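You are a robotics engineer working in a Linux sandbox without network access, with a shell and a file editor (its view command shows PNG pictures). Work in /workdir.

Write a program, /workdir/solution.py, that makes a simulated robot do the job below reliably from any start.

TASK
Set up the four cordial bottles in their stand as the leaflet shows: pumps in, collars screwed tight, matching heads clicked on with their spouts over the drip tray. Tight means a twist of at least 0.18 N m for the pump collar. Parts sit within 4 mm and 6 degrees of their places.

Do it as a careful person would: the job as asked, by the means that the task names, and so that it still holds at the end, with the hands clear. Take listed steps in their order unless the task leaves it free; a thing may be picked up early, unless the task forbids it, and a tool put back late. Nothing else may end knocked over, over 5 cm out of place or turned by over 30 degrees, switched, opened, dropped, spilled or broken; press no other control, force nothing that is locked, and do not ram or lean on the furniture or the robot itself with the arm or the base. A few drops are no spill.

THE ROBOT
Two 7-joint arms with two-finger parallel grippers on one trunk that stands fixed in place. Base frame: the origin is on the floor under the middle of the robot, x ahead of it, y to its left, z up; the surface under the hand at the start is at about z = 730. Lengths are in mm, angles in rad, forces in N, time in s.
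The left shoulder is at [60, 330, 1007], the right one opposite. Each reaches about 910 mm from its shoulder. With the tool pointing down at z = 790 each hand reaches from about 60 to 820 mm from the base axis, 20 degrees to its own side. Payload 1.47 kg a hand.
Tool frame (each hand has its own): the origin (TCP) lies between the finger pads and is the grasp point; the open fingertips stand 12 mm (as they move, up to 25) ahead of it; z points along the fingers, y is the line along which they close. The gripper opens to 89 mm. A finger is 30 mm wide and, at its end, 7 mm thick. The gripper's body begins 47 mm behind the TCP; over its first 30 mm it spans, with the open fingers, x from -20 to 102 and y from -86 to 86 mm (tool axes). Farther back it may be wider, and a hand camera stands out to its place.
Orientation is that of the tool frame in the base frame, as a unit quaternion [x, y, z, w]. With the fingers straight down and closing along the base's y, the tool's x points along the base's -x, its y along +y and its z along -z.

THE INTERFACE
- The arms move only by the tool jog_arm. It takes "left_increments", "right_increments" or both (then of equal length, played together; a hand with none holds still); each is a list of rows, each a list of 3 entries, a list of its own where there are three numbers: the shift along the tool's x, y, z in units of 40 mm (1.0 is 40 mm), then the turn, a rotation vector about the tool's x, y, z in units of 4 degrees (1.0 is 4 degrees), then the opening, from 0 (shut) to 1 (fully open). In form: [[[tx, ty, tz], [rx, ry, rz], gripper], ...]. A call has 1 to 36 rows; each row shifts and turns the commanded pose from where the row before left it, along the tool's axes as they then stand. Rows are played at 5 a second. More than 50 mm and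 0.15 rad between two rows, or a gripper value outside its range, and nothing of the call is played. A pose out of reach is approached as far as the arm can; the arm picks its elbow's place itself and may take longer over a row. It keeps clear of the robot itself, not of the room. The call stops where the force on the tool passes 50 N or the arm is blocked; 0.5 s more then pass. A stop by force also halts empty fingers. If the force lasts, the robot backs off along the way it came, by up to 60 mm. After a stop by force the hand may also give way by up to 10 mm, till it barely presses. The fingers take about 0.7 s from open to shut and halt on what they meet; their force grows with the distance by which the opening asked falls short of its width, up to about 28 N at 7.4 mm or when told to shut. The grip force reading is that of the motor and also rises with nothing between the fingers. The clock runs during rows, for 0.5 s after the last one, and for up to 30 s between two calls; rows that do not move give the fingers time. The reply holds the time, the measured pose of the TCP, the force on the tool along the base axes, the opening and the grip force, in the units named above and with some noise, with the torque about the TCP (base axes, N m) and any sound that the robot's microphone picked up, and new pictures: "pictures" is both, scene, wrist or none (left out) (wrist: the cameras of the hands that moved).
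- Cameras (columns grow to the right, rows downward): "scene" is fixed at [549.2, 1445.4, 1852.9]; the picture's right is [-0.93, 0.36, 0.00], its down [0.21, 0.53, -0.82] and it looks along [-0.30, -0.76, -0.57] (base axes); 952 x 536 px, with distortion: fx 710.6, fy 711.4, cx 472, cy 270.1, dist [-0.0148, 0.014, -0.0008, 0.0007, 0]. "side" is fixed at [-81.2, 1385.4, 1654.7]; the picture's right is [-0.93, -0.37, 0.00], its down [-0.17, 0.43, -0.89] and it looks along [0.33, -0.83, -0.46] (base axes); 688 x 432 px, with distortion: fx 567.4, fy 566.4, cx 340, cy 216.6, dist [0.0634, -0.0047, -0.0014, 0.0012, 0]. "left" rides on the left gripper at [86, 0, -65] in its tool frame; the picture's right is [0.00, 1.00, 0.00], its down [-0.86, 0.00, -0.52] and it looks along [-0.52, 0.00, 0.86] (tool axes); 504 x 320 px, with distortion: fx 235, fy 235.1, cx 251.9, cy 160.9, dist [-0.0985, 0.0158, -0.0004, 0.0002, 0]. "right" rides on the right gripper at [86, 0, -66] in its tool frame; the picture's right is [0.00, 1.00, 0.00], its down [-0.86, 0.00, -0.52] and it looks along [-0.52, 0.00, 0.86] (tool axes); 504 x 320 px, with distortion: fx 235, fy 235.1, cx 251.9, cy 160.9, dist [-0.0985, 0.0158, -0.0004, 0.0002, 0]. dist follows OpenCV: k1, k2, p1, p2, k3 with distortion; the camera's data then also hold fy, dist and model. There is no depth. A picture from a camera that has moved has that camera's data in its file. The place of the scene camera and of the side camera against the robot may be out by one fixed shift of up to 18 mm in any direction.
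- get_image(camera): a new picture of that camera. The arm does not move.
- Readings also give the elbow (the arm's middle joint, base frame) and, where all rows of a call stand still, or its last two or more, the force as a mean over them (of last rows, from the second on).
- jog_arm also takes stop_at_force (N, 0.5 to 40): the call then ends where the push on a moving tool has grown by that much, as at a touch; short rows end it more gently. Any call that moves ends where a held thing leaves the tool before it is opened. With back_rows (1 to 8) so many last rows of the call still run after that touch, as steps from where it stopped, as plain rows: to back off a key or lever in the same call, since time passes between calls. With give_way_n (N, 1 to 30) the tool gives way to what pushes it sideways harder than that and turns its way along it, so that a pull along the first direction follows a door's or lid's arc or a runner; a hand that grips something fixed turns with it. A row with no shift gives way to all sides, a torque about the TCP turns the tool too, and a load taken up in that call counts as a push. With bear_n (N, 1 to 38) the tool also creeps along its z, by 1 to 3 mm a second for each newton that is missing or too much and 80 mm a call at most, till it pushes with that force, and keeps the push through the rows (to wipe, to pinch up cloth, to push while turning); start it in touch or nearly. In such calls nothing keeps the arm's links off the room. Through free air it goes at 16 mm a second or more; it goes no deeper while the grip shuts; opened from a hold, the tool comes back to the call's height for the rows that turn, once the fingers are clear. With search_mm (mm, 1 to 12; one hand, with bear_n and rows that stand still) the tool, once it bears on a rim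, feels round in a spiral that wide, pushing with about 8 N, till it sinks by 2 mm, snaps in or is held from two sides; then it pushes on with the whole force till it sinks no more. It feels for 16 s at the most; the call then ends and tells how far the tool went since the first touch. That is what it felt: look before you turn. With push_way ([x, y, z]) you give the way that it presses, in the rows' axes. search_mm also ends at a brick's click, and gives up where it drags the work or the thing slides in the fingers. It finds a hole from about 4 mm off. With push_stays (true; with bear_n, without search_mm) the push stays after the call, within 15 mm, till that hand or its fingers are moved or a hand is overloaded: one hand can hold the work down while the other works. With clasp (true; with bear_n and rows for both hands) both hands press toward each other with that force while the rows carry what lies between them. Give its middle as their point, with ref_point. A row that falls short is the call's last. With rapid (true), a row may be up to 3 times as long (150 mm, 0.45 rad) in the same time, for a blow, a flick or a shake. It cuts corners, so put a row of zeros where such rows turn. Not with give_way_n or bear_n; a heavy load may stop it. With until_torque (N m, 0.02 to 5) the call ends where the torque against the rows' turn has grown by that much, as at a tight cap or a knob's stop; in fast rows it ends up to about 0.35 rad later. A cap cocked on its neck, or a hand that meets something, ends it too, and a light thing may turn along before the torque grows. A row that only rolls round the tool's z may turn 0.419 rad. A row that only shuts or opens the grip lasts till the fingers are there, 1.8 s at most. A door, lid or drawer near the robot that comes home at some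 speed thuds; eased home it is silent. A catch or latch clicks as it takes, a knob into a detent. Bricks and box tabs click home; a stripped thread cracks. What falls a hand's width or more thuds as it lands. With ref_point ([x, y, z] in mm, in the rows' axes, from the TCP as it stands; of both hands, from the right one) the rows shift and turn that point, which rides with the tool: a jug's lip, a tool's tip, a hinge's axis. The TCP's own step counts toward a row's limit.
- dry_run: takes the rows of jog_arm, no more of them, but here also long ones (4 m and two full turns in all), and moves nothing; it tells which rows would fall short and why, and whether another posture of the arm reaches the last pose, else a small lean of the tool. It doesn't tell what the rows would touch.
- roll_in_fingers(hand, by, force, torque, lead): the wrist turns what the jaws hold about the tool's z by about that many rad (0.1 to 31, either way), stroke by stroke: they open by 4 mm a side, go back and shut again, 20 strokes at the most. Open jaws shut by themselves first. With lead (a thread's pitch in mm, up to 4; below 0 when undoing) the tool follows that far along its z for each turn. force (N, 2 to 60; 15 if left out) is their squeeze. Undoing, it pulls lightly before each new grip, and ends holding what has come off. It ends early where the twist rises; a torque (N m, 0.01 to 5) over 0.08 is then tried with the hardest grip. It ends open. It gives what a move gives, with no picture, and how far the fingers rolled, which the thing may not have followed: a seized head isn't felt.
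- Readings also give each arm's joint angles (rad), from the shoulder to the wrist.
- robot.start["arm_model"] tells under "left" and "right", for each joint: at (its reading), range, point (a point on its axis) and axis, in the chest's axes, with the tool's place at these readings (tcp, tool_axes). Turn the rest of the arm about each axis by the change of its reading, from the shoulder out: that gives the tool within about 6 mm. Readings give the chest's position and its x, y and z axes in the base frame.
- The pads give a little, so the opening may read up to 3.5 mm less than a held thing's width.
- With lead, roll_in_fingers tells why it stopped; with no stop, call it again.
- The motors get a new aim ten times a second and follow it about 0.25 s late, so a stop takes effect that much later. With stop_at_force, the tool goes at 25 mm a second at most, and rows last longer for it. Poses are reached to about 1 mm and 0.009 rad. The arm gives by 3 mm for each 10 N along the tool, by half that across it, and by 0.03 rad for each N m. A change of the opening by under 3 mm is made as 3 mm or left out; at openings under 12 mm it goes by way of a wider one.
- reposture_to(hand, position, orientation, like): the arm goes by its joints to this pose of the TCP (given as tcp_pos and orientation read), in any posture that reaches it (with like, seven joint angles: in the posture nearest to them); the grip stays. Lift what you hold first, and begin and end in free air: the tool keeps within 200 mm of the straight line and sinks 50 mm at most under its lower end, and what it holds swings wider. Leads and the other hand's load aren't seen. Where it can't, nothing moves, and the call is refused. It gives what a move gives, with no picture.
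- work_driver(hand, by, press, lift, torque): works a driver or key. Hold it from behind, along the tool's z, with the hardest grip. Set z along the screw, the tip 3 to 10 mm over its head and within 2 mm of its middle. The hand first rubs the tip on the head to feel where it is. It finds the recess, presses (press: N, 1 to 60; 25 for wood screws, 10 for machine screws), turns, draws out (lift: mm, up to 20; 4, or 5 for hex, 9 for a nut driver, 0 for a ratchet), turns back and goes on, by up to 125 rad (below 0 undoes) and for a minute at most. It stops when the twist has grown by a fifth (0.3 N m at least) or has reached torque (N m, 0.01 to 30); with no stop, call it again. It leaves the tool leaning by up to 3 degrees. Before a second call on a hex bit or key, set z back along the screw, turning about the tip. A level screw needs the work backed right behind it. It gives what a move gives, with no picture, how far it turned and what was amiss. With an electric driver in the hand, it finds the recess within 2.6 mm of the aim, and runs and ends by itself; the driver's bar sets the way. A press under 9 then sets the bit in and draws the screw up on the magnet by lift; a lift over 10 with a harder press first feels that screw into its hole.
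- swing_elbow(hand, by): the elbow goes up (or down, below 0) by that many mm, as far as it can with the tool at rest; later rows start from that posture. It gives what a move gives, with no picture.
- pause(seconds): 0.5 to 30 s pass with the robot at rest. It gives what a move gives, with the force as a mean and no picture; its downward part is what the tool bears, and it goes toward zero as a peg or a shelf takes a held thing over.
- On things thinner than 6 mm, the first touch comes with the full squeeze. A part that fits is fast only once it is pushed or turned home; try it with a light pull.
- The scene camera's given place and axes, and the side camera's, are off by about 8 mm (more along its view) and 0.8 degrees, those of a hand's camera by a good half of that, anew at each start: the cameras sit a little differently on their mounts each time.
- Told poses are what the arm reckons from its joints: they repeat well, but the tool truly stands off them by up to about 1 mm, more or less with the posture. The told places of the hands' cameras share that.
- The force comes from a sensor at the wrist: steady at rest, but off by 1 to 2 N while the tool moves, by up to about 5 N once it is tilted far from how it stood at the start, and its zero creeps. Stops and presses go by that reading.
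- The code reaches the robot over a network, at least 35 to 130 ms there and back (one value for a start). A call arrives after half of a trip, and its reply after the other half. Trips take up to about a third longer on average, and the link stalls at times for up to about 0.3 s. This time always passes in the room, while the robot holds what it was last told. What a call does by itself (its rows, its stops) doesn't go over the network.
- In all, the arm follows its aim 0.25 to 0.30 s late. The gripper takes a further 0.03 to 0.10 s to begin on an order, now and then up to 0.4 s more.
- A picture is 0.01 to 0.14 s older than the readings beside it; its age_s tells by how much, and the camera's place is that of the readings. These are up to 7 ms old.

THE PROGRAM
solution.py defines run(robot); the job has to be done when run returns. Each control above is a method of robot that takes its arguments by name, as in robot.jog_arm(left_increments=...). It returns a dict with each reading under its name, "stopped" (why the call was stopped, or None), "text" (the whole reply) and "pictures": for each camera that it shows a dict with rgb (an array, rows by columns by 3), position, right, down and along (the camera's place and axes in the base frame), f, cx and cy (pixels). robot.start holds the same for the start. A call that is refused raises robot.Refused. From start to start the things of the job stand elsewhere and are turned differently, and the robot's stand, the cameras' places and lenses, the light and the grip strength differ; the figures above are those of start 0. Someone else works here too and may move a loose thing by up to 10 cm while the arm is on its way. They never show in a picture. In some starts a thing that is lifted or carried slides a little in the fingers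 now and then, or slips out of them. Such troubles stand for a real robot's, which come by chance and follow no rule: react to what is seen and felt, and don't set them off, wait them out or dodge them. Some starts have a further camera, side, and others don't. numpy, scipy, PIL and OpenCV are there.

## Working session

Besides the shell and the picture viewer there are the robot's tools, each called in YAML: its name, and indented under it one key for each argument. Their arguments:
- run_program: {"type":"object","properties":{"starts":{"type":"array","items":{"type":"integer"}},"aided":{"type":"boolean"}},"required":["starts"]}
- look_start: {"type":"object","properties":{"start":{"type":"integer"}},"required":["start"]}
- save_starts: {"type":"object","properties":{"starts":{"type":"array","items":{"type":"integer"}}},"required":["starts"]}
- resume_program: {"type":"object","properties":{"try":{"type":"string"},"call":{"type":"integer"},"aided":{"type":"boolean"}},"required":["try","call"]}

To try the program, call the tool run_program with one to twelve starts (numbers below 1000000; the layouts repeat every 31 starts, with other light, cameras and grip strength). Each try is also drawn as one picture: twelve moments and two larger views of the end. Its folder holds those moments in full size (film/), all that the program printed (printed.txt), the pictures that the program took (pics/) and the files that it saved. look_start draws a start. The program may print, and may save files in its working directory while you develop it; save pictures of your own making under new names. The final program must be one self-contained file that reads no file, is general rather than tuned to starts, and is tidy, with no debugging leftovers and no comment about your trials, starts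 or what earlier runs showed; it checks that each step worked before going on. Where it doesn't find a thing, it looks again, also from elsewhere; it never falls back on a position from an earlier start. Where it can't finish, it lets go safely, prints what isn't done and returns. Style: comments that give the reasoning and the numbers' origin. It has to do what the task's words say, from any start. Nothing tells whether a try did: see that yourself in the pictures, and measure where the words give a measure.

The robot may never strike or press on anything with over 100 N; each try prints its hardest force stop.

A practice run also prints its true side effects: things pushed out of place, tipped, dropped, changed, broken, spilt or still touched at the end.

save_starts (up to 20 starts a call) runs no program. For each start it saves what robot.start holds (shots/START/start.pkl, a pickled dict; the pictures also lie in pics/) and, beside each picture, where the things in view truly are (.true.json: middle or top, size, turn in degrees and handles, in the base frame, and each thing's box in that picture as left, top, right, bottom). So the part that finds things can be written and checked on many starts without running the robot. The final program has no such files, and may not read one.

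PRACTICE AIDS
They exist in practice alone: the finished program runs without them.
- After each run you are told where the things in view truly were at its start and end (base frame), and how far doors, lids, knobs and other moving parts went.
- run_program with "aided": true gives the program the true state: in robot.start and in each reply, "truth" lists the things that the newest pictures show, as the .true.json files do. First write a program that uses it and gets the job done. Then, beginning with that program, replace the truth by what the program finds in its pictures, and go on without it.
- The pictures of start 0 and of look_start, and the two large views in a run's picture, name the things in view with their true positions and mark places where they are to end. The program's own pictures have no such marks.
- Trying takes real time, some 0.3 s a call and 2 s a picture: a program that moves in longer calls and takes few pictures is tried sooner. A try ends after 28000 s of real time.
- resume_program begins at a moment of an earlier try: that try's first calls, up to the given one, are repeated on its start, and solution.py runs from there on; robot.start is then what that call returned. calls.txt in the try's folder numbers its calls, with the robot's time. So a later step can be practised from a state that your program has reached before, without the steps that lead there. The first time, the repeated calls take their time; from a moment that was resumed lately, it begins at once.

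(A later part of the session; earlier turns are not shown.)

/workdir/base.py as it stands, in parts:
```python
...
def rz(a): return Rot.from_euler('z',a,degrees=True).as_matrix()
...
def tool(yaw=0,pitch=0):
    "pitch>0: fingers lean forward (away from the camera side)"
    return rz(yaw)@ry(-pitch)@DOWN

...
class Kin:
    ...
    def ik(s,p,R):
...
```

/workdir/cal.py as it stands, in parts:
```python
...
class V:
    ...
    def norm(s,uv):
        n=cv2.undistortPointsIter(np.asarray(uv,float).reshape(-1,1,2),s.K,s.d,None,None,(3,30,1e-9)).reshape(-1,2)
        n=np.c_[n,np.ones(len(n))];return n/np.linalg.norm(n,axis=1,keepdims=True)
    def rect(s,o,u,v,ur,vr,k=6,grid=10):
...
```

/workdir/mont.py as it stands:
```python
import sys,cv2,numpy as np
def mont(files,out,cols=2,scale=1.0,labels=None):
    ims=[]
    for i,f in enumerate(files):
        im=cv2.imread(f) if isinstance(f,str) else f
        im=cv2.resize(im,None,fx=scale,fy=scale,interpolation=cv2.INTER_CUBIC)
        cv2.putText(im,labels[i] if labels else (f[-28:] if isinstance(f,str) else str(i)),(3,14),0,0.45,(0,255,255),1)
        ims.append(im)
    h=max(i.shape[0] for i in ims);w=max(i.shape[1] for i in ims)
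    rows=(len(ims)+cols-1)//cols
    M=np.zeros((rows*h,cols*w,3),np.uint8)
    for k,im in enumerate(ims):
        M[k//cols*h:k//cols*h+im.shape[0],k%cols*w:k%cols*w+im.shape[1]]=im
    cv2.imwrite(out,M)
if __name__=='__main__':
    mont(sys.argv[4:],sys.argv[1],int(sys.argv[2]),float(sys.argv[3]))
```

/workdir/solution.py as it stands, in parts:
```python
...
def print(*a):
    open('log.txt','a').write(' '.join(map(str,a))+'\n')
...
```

View /workdir/v/s10.png

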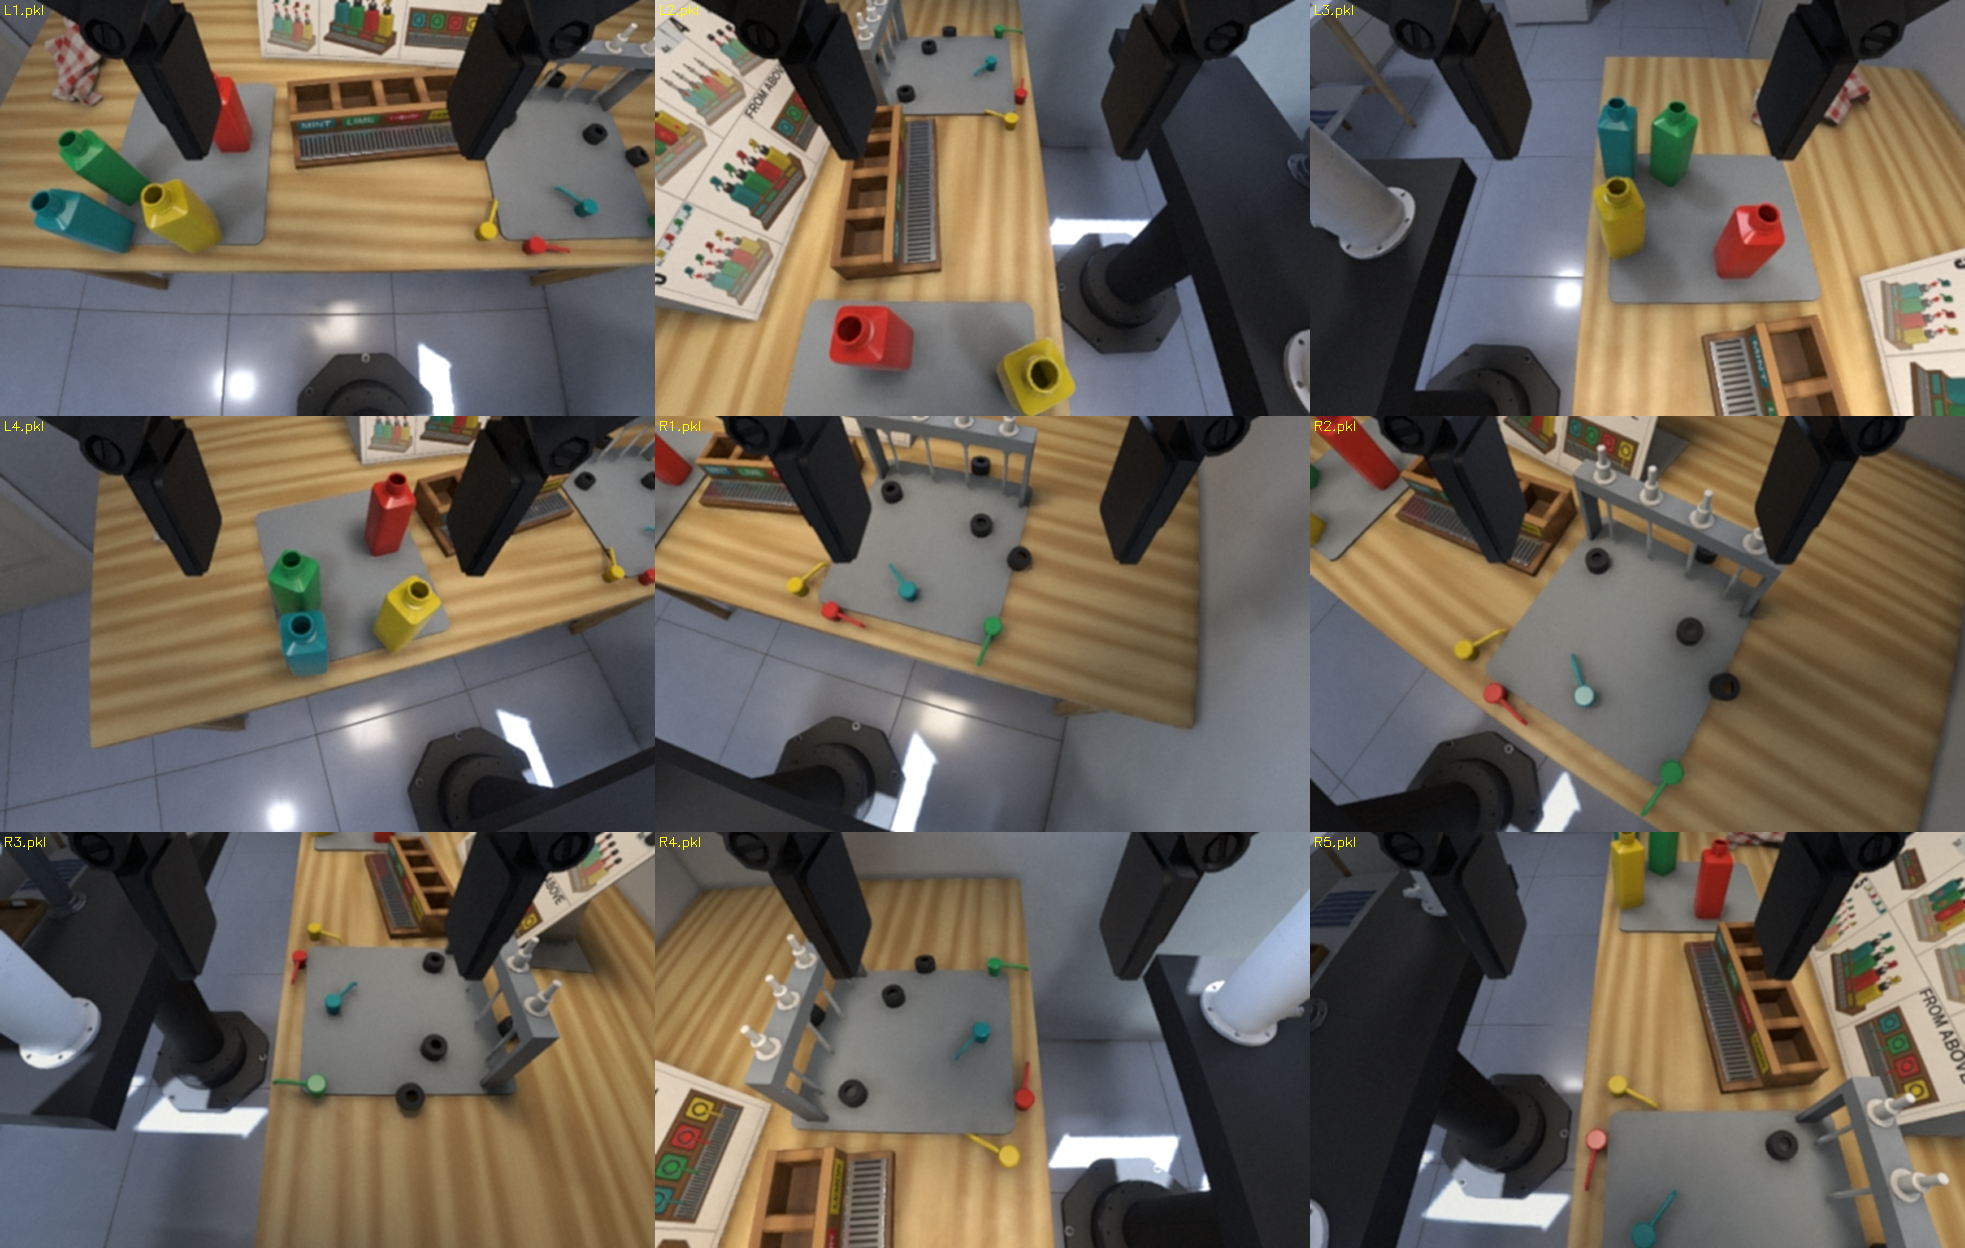

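View /workdir/v/cl.png

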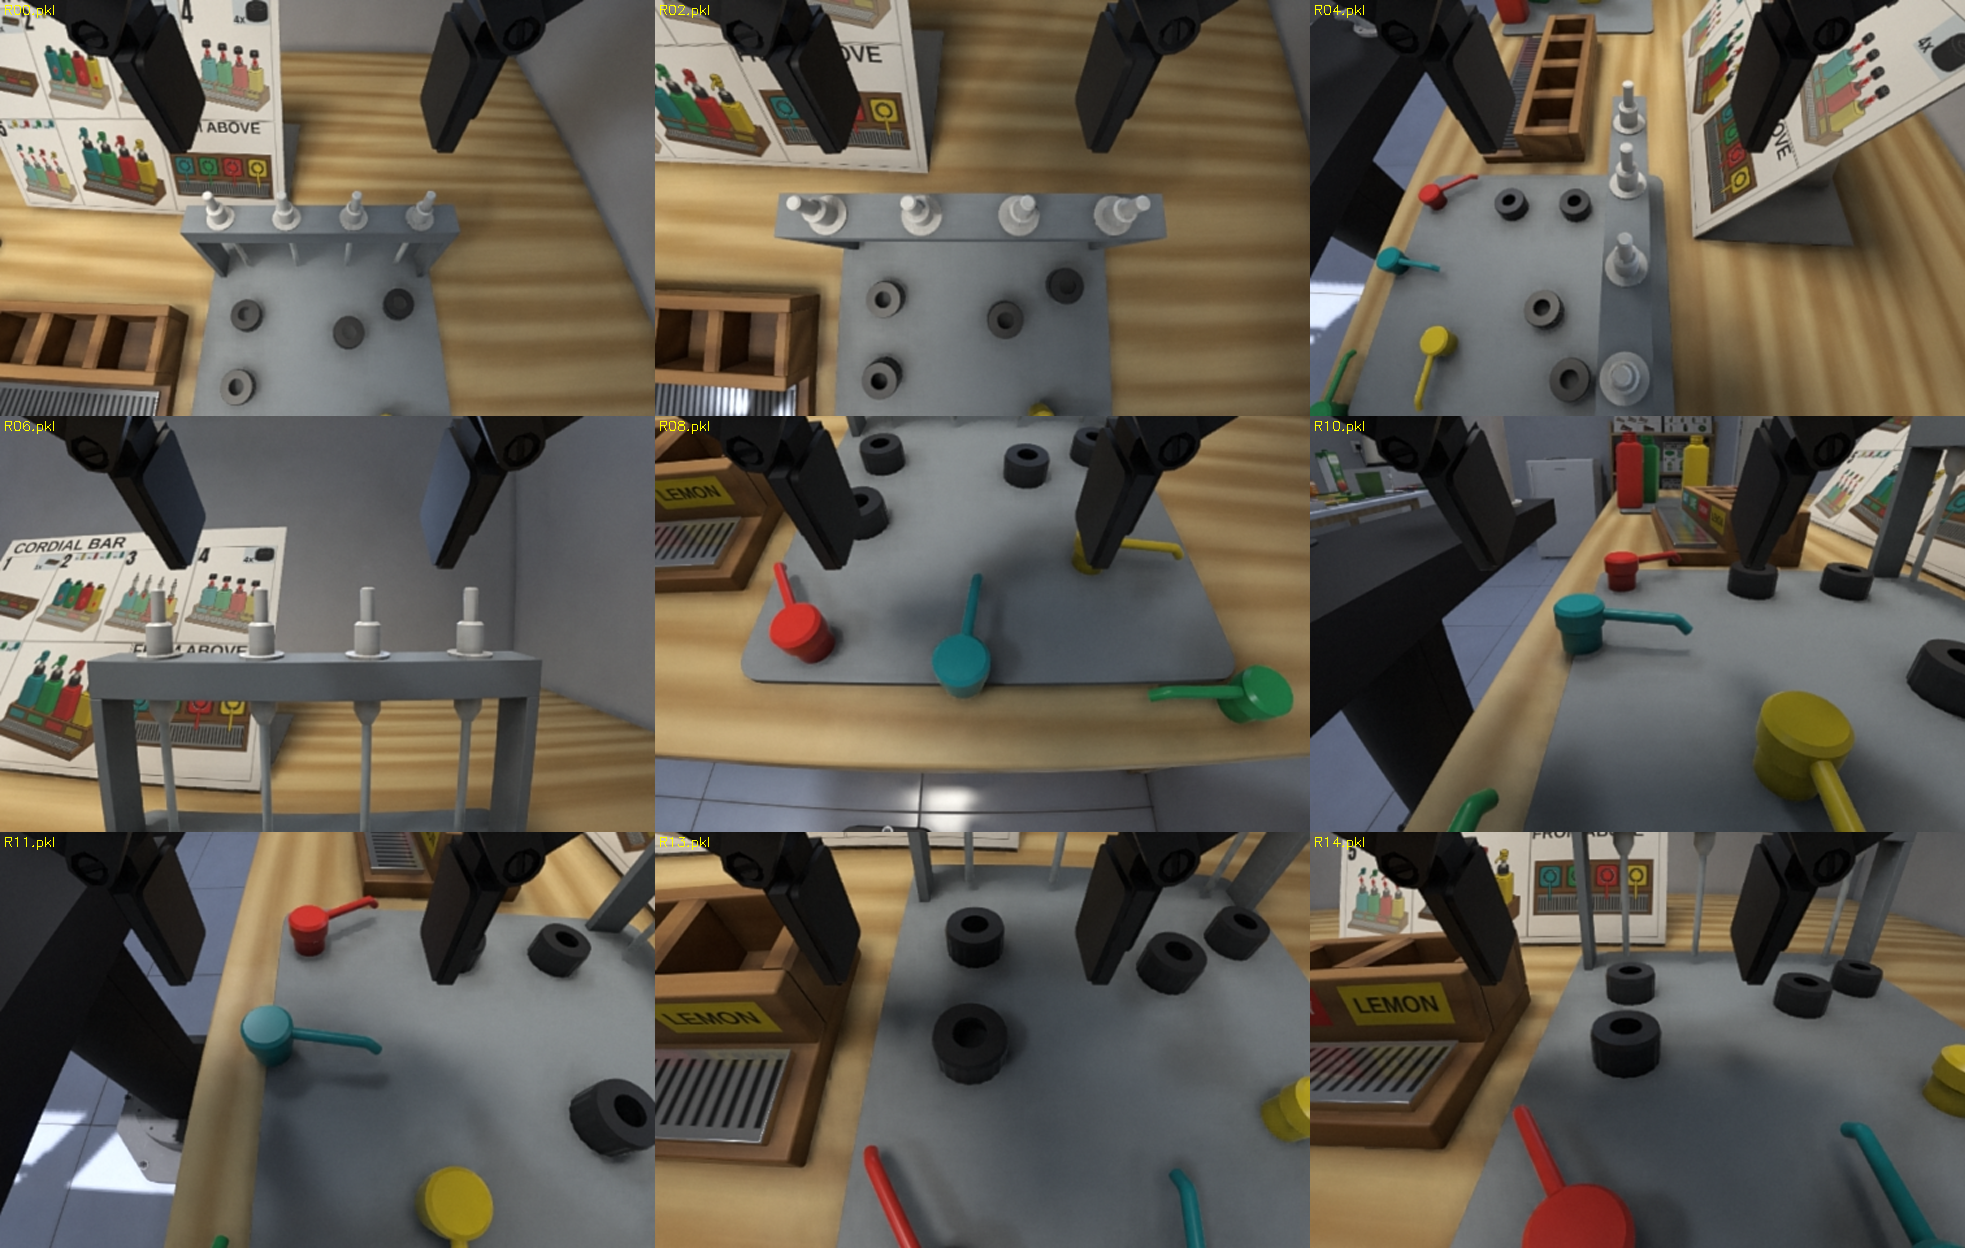

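View /workdir/start0/pics/000_scene.png

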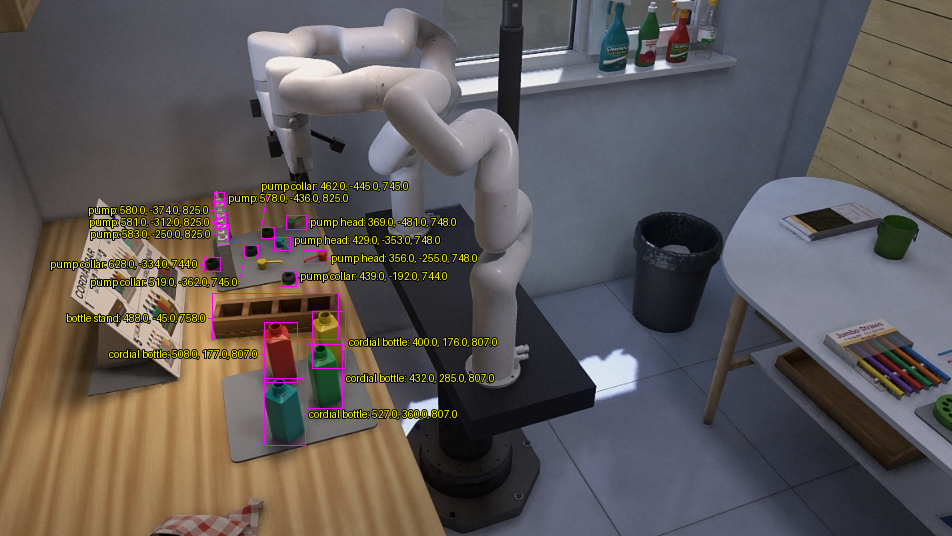

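```bash
cd /workdir && cat > lay.py <<'E'
import json,glob,numpy as np,cv2
from mont import mont
def truth(s):
    T={}
    best=[]
    for f in glob.glob(f'shots/{s}/pics/*.true.json'):
        t=json.load(open(f))['things']
        if len(t)>len(best): best=t
    return best
if __name__=='__main__':
    ims=[]
    k=0.3
    for s in range(31):
        im=np.full((int(660*k),int(1250*k),3),40,np.uint8)
        P=lambda x,y:(int((640-y)*k),int((880-x)*k))
        for sy in (330,-330): cv2.circle(im,P(60,sy),int(700*k),(90,90,90),1)
        cols=[(160,160,0),(0,200,0),(0,0,255),(0,220,220)];n={}
        for t in truth(s):
            c=t['centre'];a=np.radians(t['yaw']);R=np.array([[np.cos(a),-np.sin(a)],[np.sin(a),np.cos(a)]])
            i=n.get(t['name'],0);n[t['name']]=i+1
            col=cols[i] if t['name'] in('cordial bottle','pump head') else (255,255,255) if t['name']=='pump' else (200,100,200) if 'collar' in t['name'] else (50,120,200)
            pts=[P(*(R@(np.array(q)*np.array(t['size'][:2])/2)+c[:2])) for q in((1,1),(1,-1),(-1,-1),(-1,1))]
            cv2.polylines(im,[np.array(pts)],True,col,1)
            if 'stand' in t['name']:
                for j in range(4): cv2.circle(im,P(*(R@[-105+70*j,28]+c[:2])),6,cols[j],-1)
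        ims.append(im)
    mont(ims,'v/lay.png',5,1)
E
python lay.py
cat > m1.py <<'E'
from cal import *
from mont import mont
cl,cr=pickle.load(open('cal19.pkl','rb'))
R=[V(f,cr) for f in sorted(glob.glob('runs/005_start19/R*.pkl'))]
import lay
T=lay.truth(19)
for t in T: print(t['name'],t['centre'],t['yaw'],t['tilt'],t['foot_top_z'])
ps=np.array([t['centre'] for t in T if t['name']=='pump']);c=ps.mean(0);c[2]=730;u=(ps[3]-ps[0]);u/=np.linalg.norm(u);v=np.cross([0,0,1],u)
ims=[R[2].rect(c+[0,0,136],u,v,(-150,150),(-40,40),k=6),R[6].rect(c-v*14,u,[0,0,1],(-150,150),(30,190),k=6)]
cv2.imwrite('v/m1.png',np.vstack(ims))
E
python m1.py
```

```text
bottle stand [469.0, 78.0, 758.0] -89.0 0 [730.0, 786.0]
cordial bottle [403.0, 504.0, 807.0] 85.0 0 [736.0, 878.0]
pump [600.0, -137.0, 825.0] -90.0 0 [744.0, 906.0]
cordial bottle [396.0, 406.0, 807.0] -14.0 0 [736.0, 878.0]
pump [600.0, -199.0, 825.0] -90.0 0 [744.0, 906.0]
cordial bottle [359.0, 317.0, 807.0] 1.0 0 [736.0, 878.0]
pump [600.0, -261.0, 825.0] -90.0 0 [744.0, 906.0]
cordial bottle [505.0, 397.0, 807.0] 88.0 0 [736.0, 878.0]
pump [600.0, -323.0, 825.0] -90.0 0 [744.0, 906.0]
pump collar [536.0, -142.0, 745.0] -23.0 0 [736.0, 755.0]
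pump head [366.0, -219.0, 748.0] 83.0 0 [736.0, 761.0]
pump collar [460.0, -141.0, 745.0] 132.0 0 [736.0, 755.0]
pump head [329.0, -341.0, 742.0] 178.0 0 [730.0, 755.0]
pump collar [517.0, -261.0, 745.0] 109.0 0 [736.0, 755.0]
pump head [380.0, -121.0, 748.0] 123.0 0 [736.0, 761.0]
pump collar [549.0, -322.0, 745.0] 178.0 0 [736.0, 755.0]
```

View /workdir/v/lay.png

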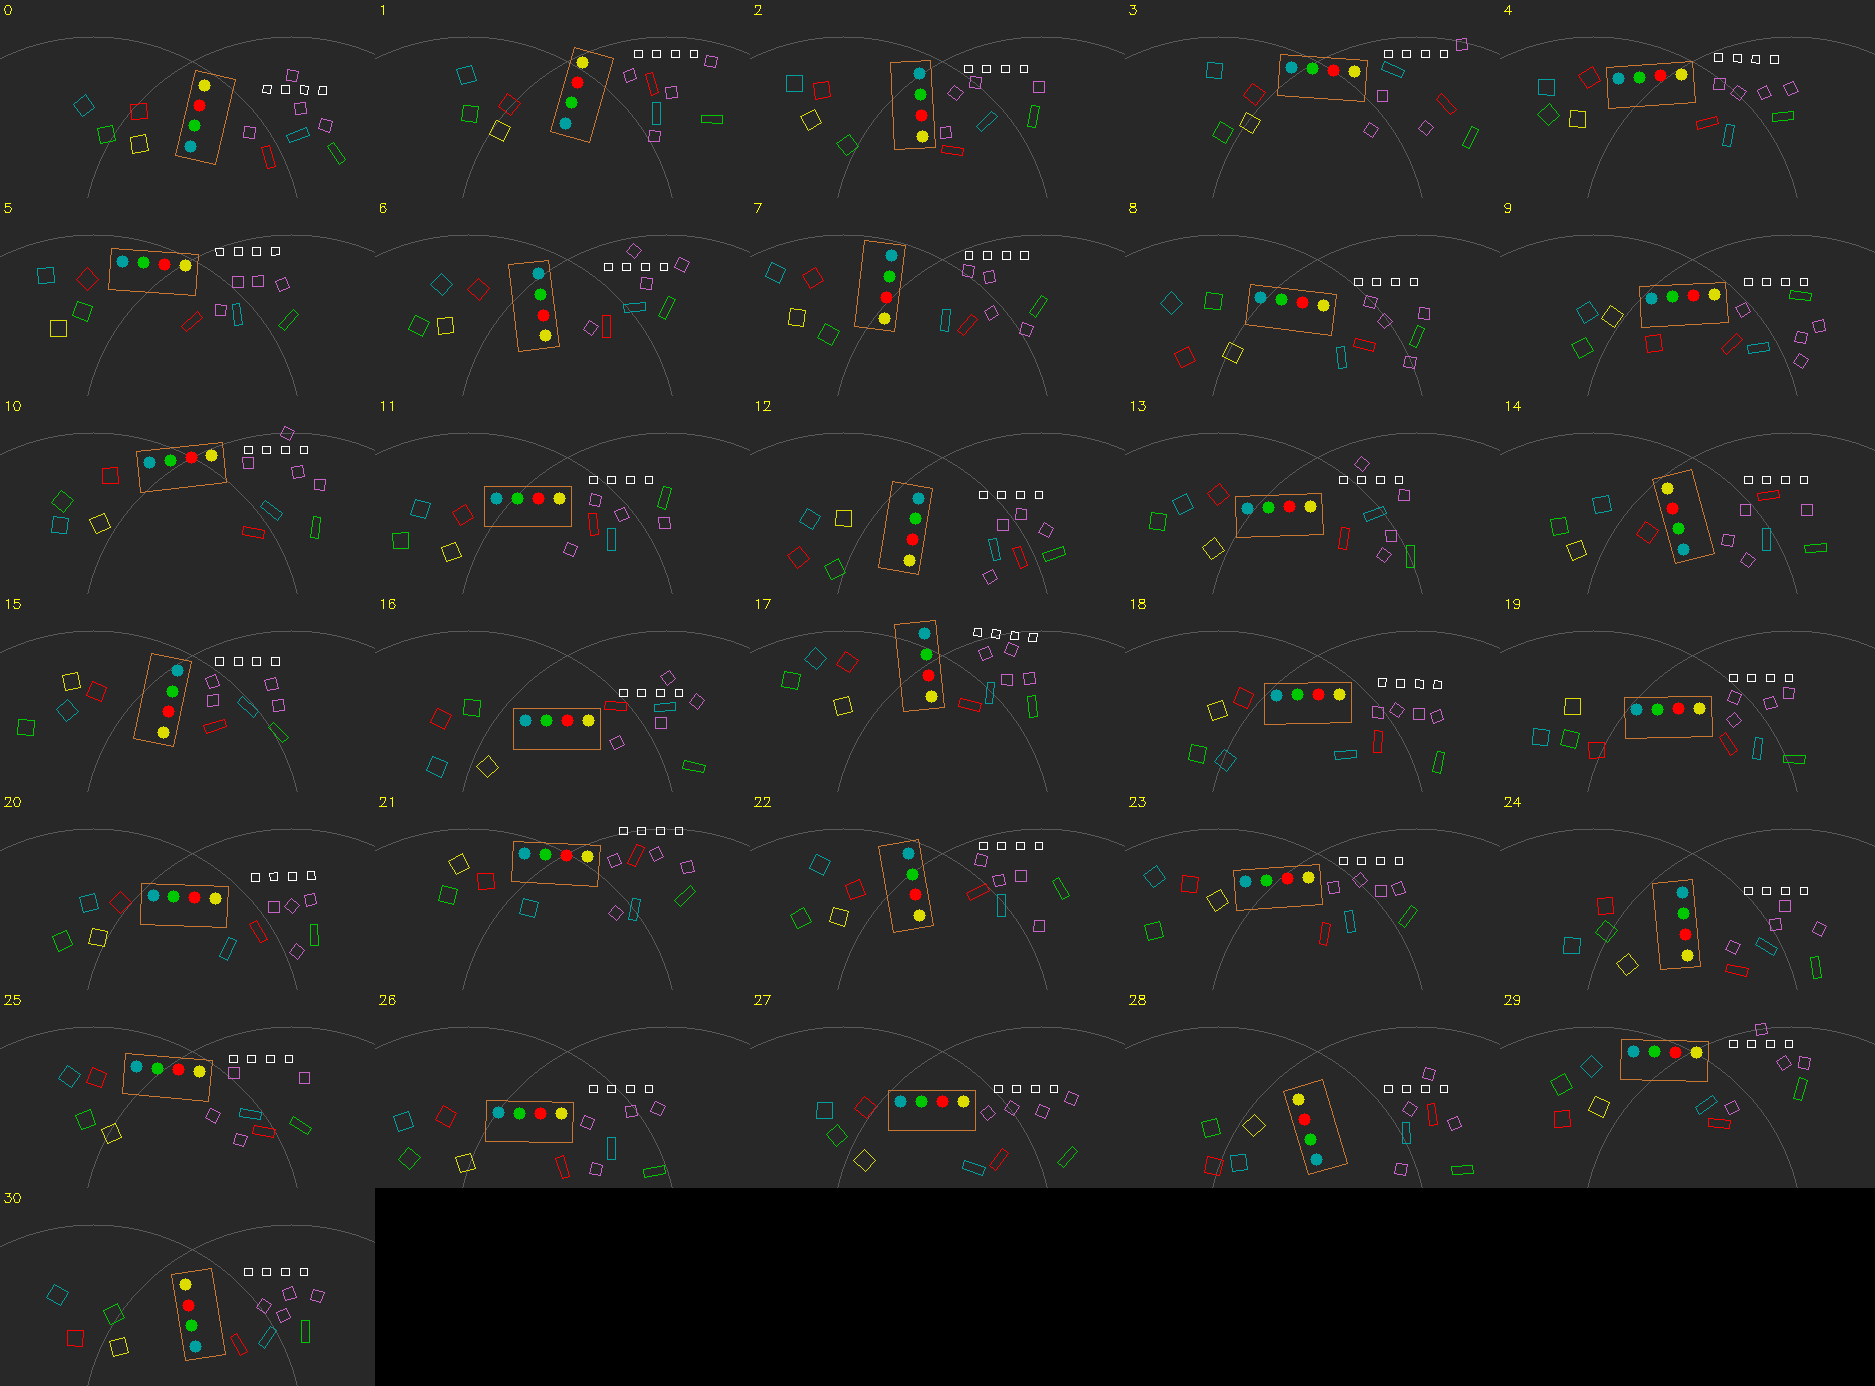

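View /workdir/v/m1.png

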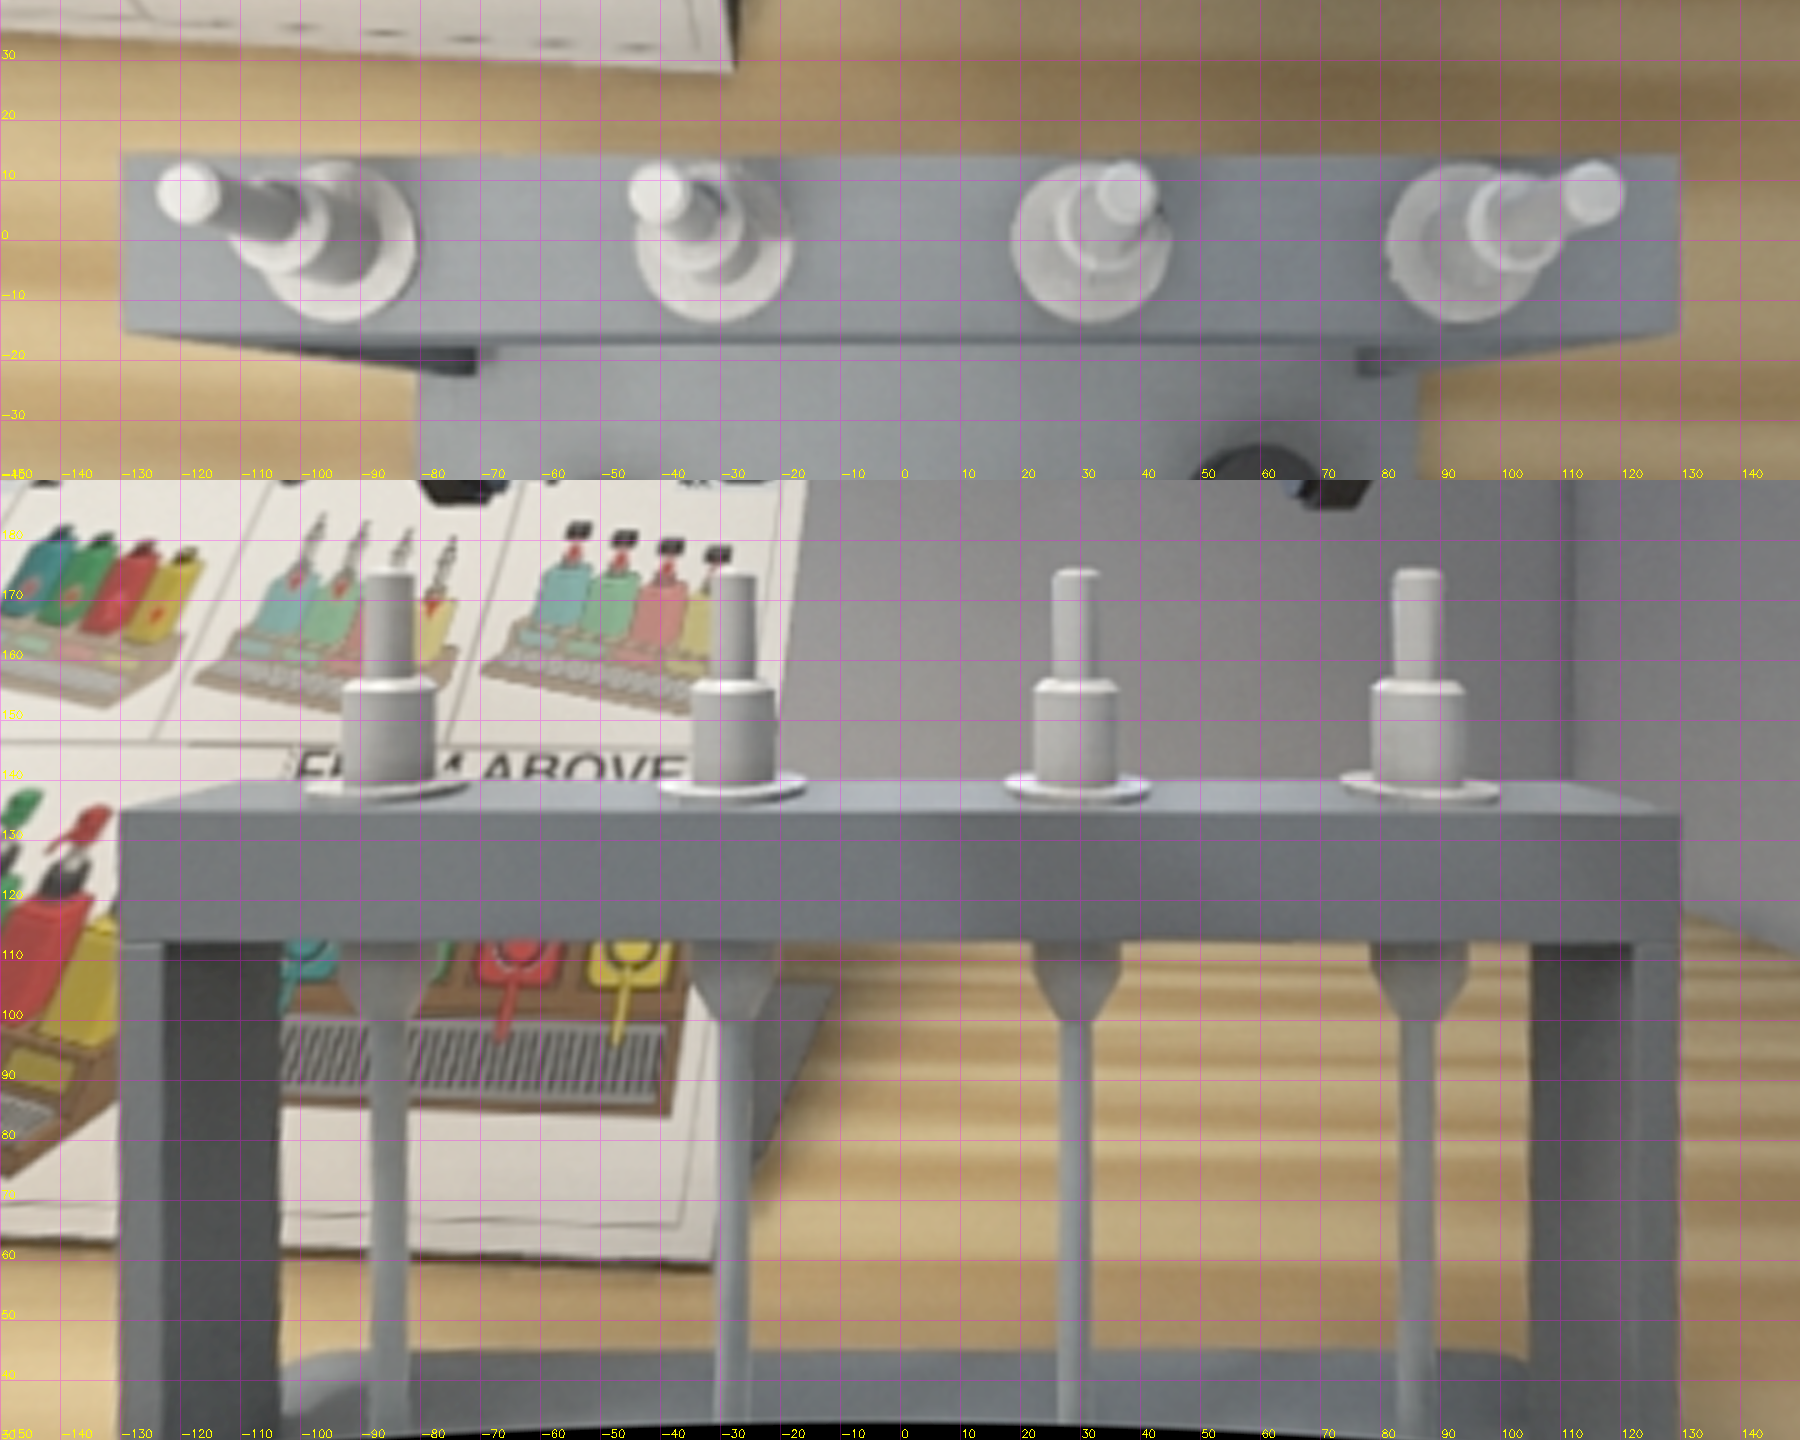

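```bash
cd /workdir
cat > m2.py <<'E'
from cal import *
from mont import mont
cl,cr=pickle.load(open('cal19.pkl','rb'))
R=[V(f,cr) for f in sorted(glob.glob('runs/005_start19/R*.pkl'))]
a=np.radians(83);u=np.array([np.sin(a),-np.cos(a),0]);c=np.array([366,-219,736.])-22.5*u
ims=[R[10].rect(c,u,[0,0,1],(-20,70),(-10,40),k=10,grid=5)]
for w in ('89','36'):
    v=V(f'runs/005_start19/W{w}.pkl',cr)
    im=v.rgb[150:320,60:366,::-1]
    ims.append(cv2.resize((255*(im/255.)**0.5).astype(np.uint8),None,fx=2.94,fy=2.94,interpolation=cv2.INTER_CUBIC))
v=V('runs/008_start19/h0b.pkl',cr)
ims.append(cv2.resize((255*(v.rgb[120:290,100:406,::-1]/255.)**0.6).astype(np.uint8),None,fx=2.94,fy=2.94,interpolation=cv2.INTER_CUBIC))
mont(ims,'v/m1.png',2,1)
import lay
from base import *
S=pickle.load(open('shots/0/start.pkl','rb'))
K=Kin(S['arm_model']['left'],np.array(S['chest position']))
print(K.rng.T,K.at,K.pt.round(1),K.ax.round(3),K.tcp,K.R.round(3),sep='\n')
for lean in (0,10,20,30,45,60,75,90):
  out=[]
  for z in (765,850,905,960,1050,1100):
    r=np.arange(150,1000,5.);q,e=K.ik(np.c_[60+r,330+0*r,z+0*r],np.tile(tool(0,lean),(len(r),1,1)))
    ok=(e<0.5)&((q[:,:6]>K.rng[:6,0])&(q[:,:6]<K.rng[:6,1])).all(1)
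    out.append((int(r[ok].min()),int(r[ok].max())) if ok.any() else None)
  print(lean,out)
out=[]
for s in range(31):
    t=lay.truth(s)[0];P=np.array([rz(t['yaw'])@[-105+70*j,28,0]+t['centre'] for j in range(4)])
    dl=np.hypot(P[:,0]-60,P[:,1]-330);dr=np.hypot(P[:,0]-60,P[:,1]+330)
    out.append((s,int(np.minimum(dl,dr).max()),int(dl.max()),int(dr.max())))
print(out)
E
python m2.py
```

```text
[[-3.05433 -2.02458 -3.05433 -0.05236 -3.05433 -1.65806 -3.05433]
 [ 3.05433  2.05949  3.05433  3.15905  3.05433  3.10669  3.05433]]
[ 7.20300e-01  2.65300e-02  9.98300e-02  1.63293e+00 -2.27000e-03
  1.48231e+00 -2.32111e+00]
[[  60.1  330.1 1006.9]
 [  60.1  330.1 1006.9]
 [  65.9  325.  1299.8]
 [ 101.7  286.6 1298.4]
 [ 339.2   32.2 1345.3]
 [ 339.2   32.2 1345.3]
 [ 391.   -23.4 1248.3]]
[[ 0.     0.    -1.   ]
 [ 0.66   0.752  0.   ]
 [-0.02   0.017 -1.   ]
 [ 0.731  0.682 -0.003]
 [-0.679  0.729  0.088]
 [ 0.731  0.682 -0.   ]
 [ 0.     0.     1.   ]]
[ 390.9  -23.5 1098.5]
[[-1. -0. -0.]
 [-0.  1. -0.]
 [ 0. -0. -1.]]
0 [(215, 725), (180, 715), (150, 705), (150, 690), (150, 655), (150, 625)]
10 [(255, 765), (235, 760), (160, 750), (150, 740), (150, 705), (150, 680)]
20 [(290, 800), (285, 800), (245, 795), (150, 785), (150, 755), (150, 730)]
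30 [(340, 835), (325, 835), (305, 830), (230, 825), (150, 800), (150, 780)]
45 [(435, 865), (360, 875), (365, 875), (345, 870), (195, 855), (150, 840)]
60 [(435, 870), (415, 890), (390, 895), (390, 900), (345, 890), (230, 880)]
75 [(500, 855), (450, 885), (400, 895), (380, 905), (390, 905), (365, 900)]
90 [(595, 810), (570, 850), (540, 870), (490, 880), (380, 895), (380, 895)]
[(0, 609, 652, 609), (1, 671, 721, 671), (2, 629, 629, 703), (3, 669, 738, 724), (4, 644, 644, 800), (5, 669, 669, 827), (6, 614, 614, 710), (7, 647, 647, 800), (8, 556, 581, 711), (9, 590, 641, 672), (10, 695, 736, 762), (11, 568, 568, 741), (12, 542, 542, 628), (13, 547, 547, 716), (14, 568, 568, 657), (15, 629, 629, 679), (16, 516, 564, 615), (17, 739, 739, 789), (18, 583, 632, 670), (19, 533, 565, 673), (20, 567, 620, 660), (21, 690, 723, 774), (22, 652, 652, 757), (23, 615, 615, 770), (24, 568, 568, 605), (25, 627, 652, 765), (26, 512, 512, 694), (27, 555, 600, 647), (28, 527, 527, 600), (29, 687, 701, 808), (30, 585, 585, 610)]
```

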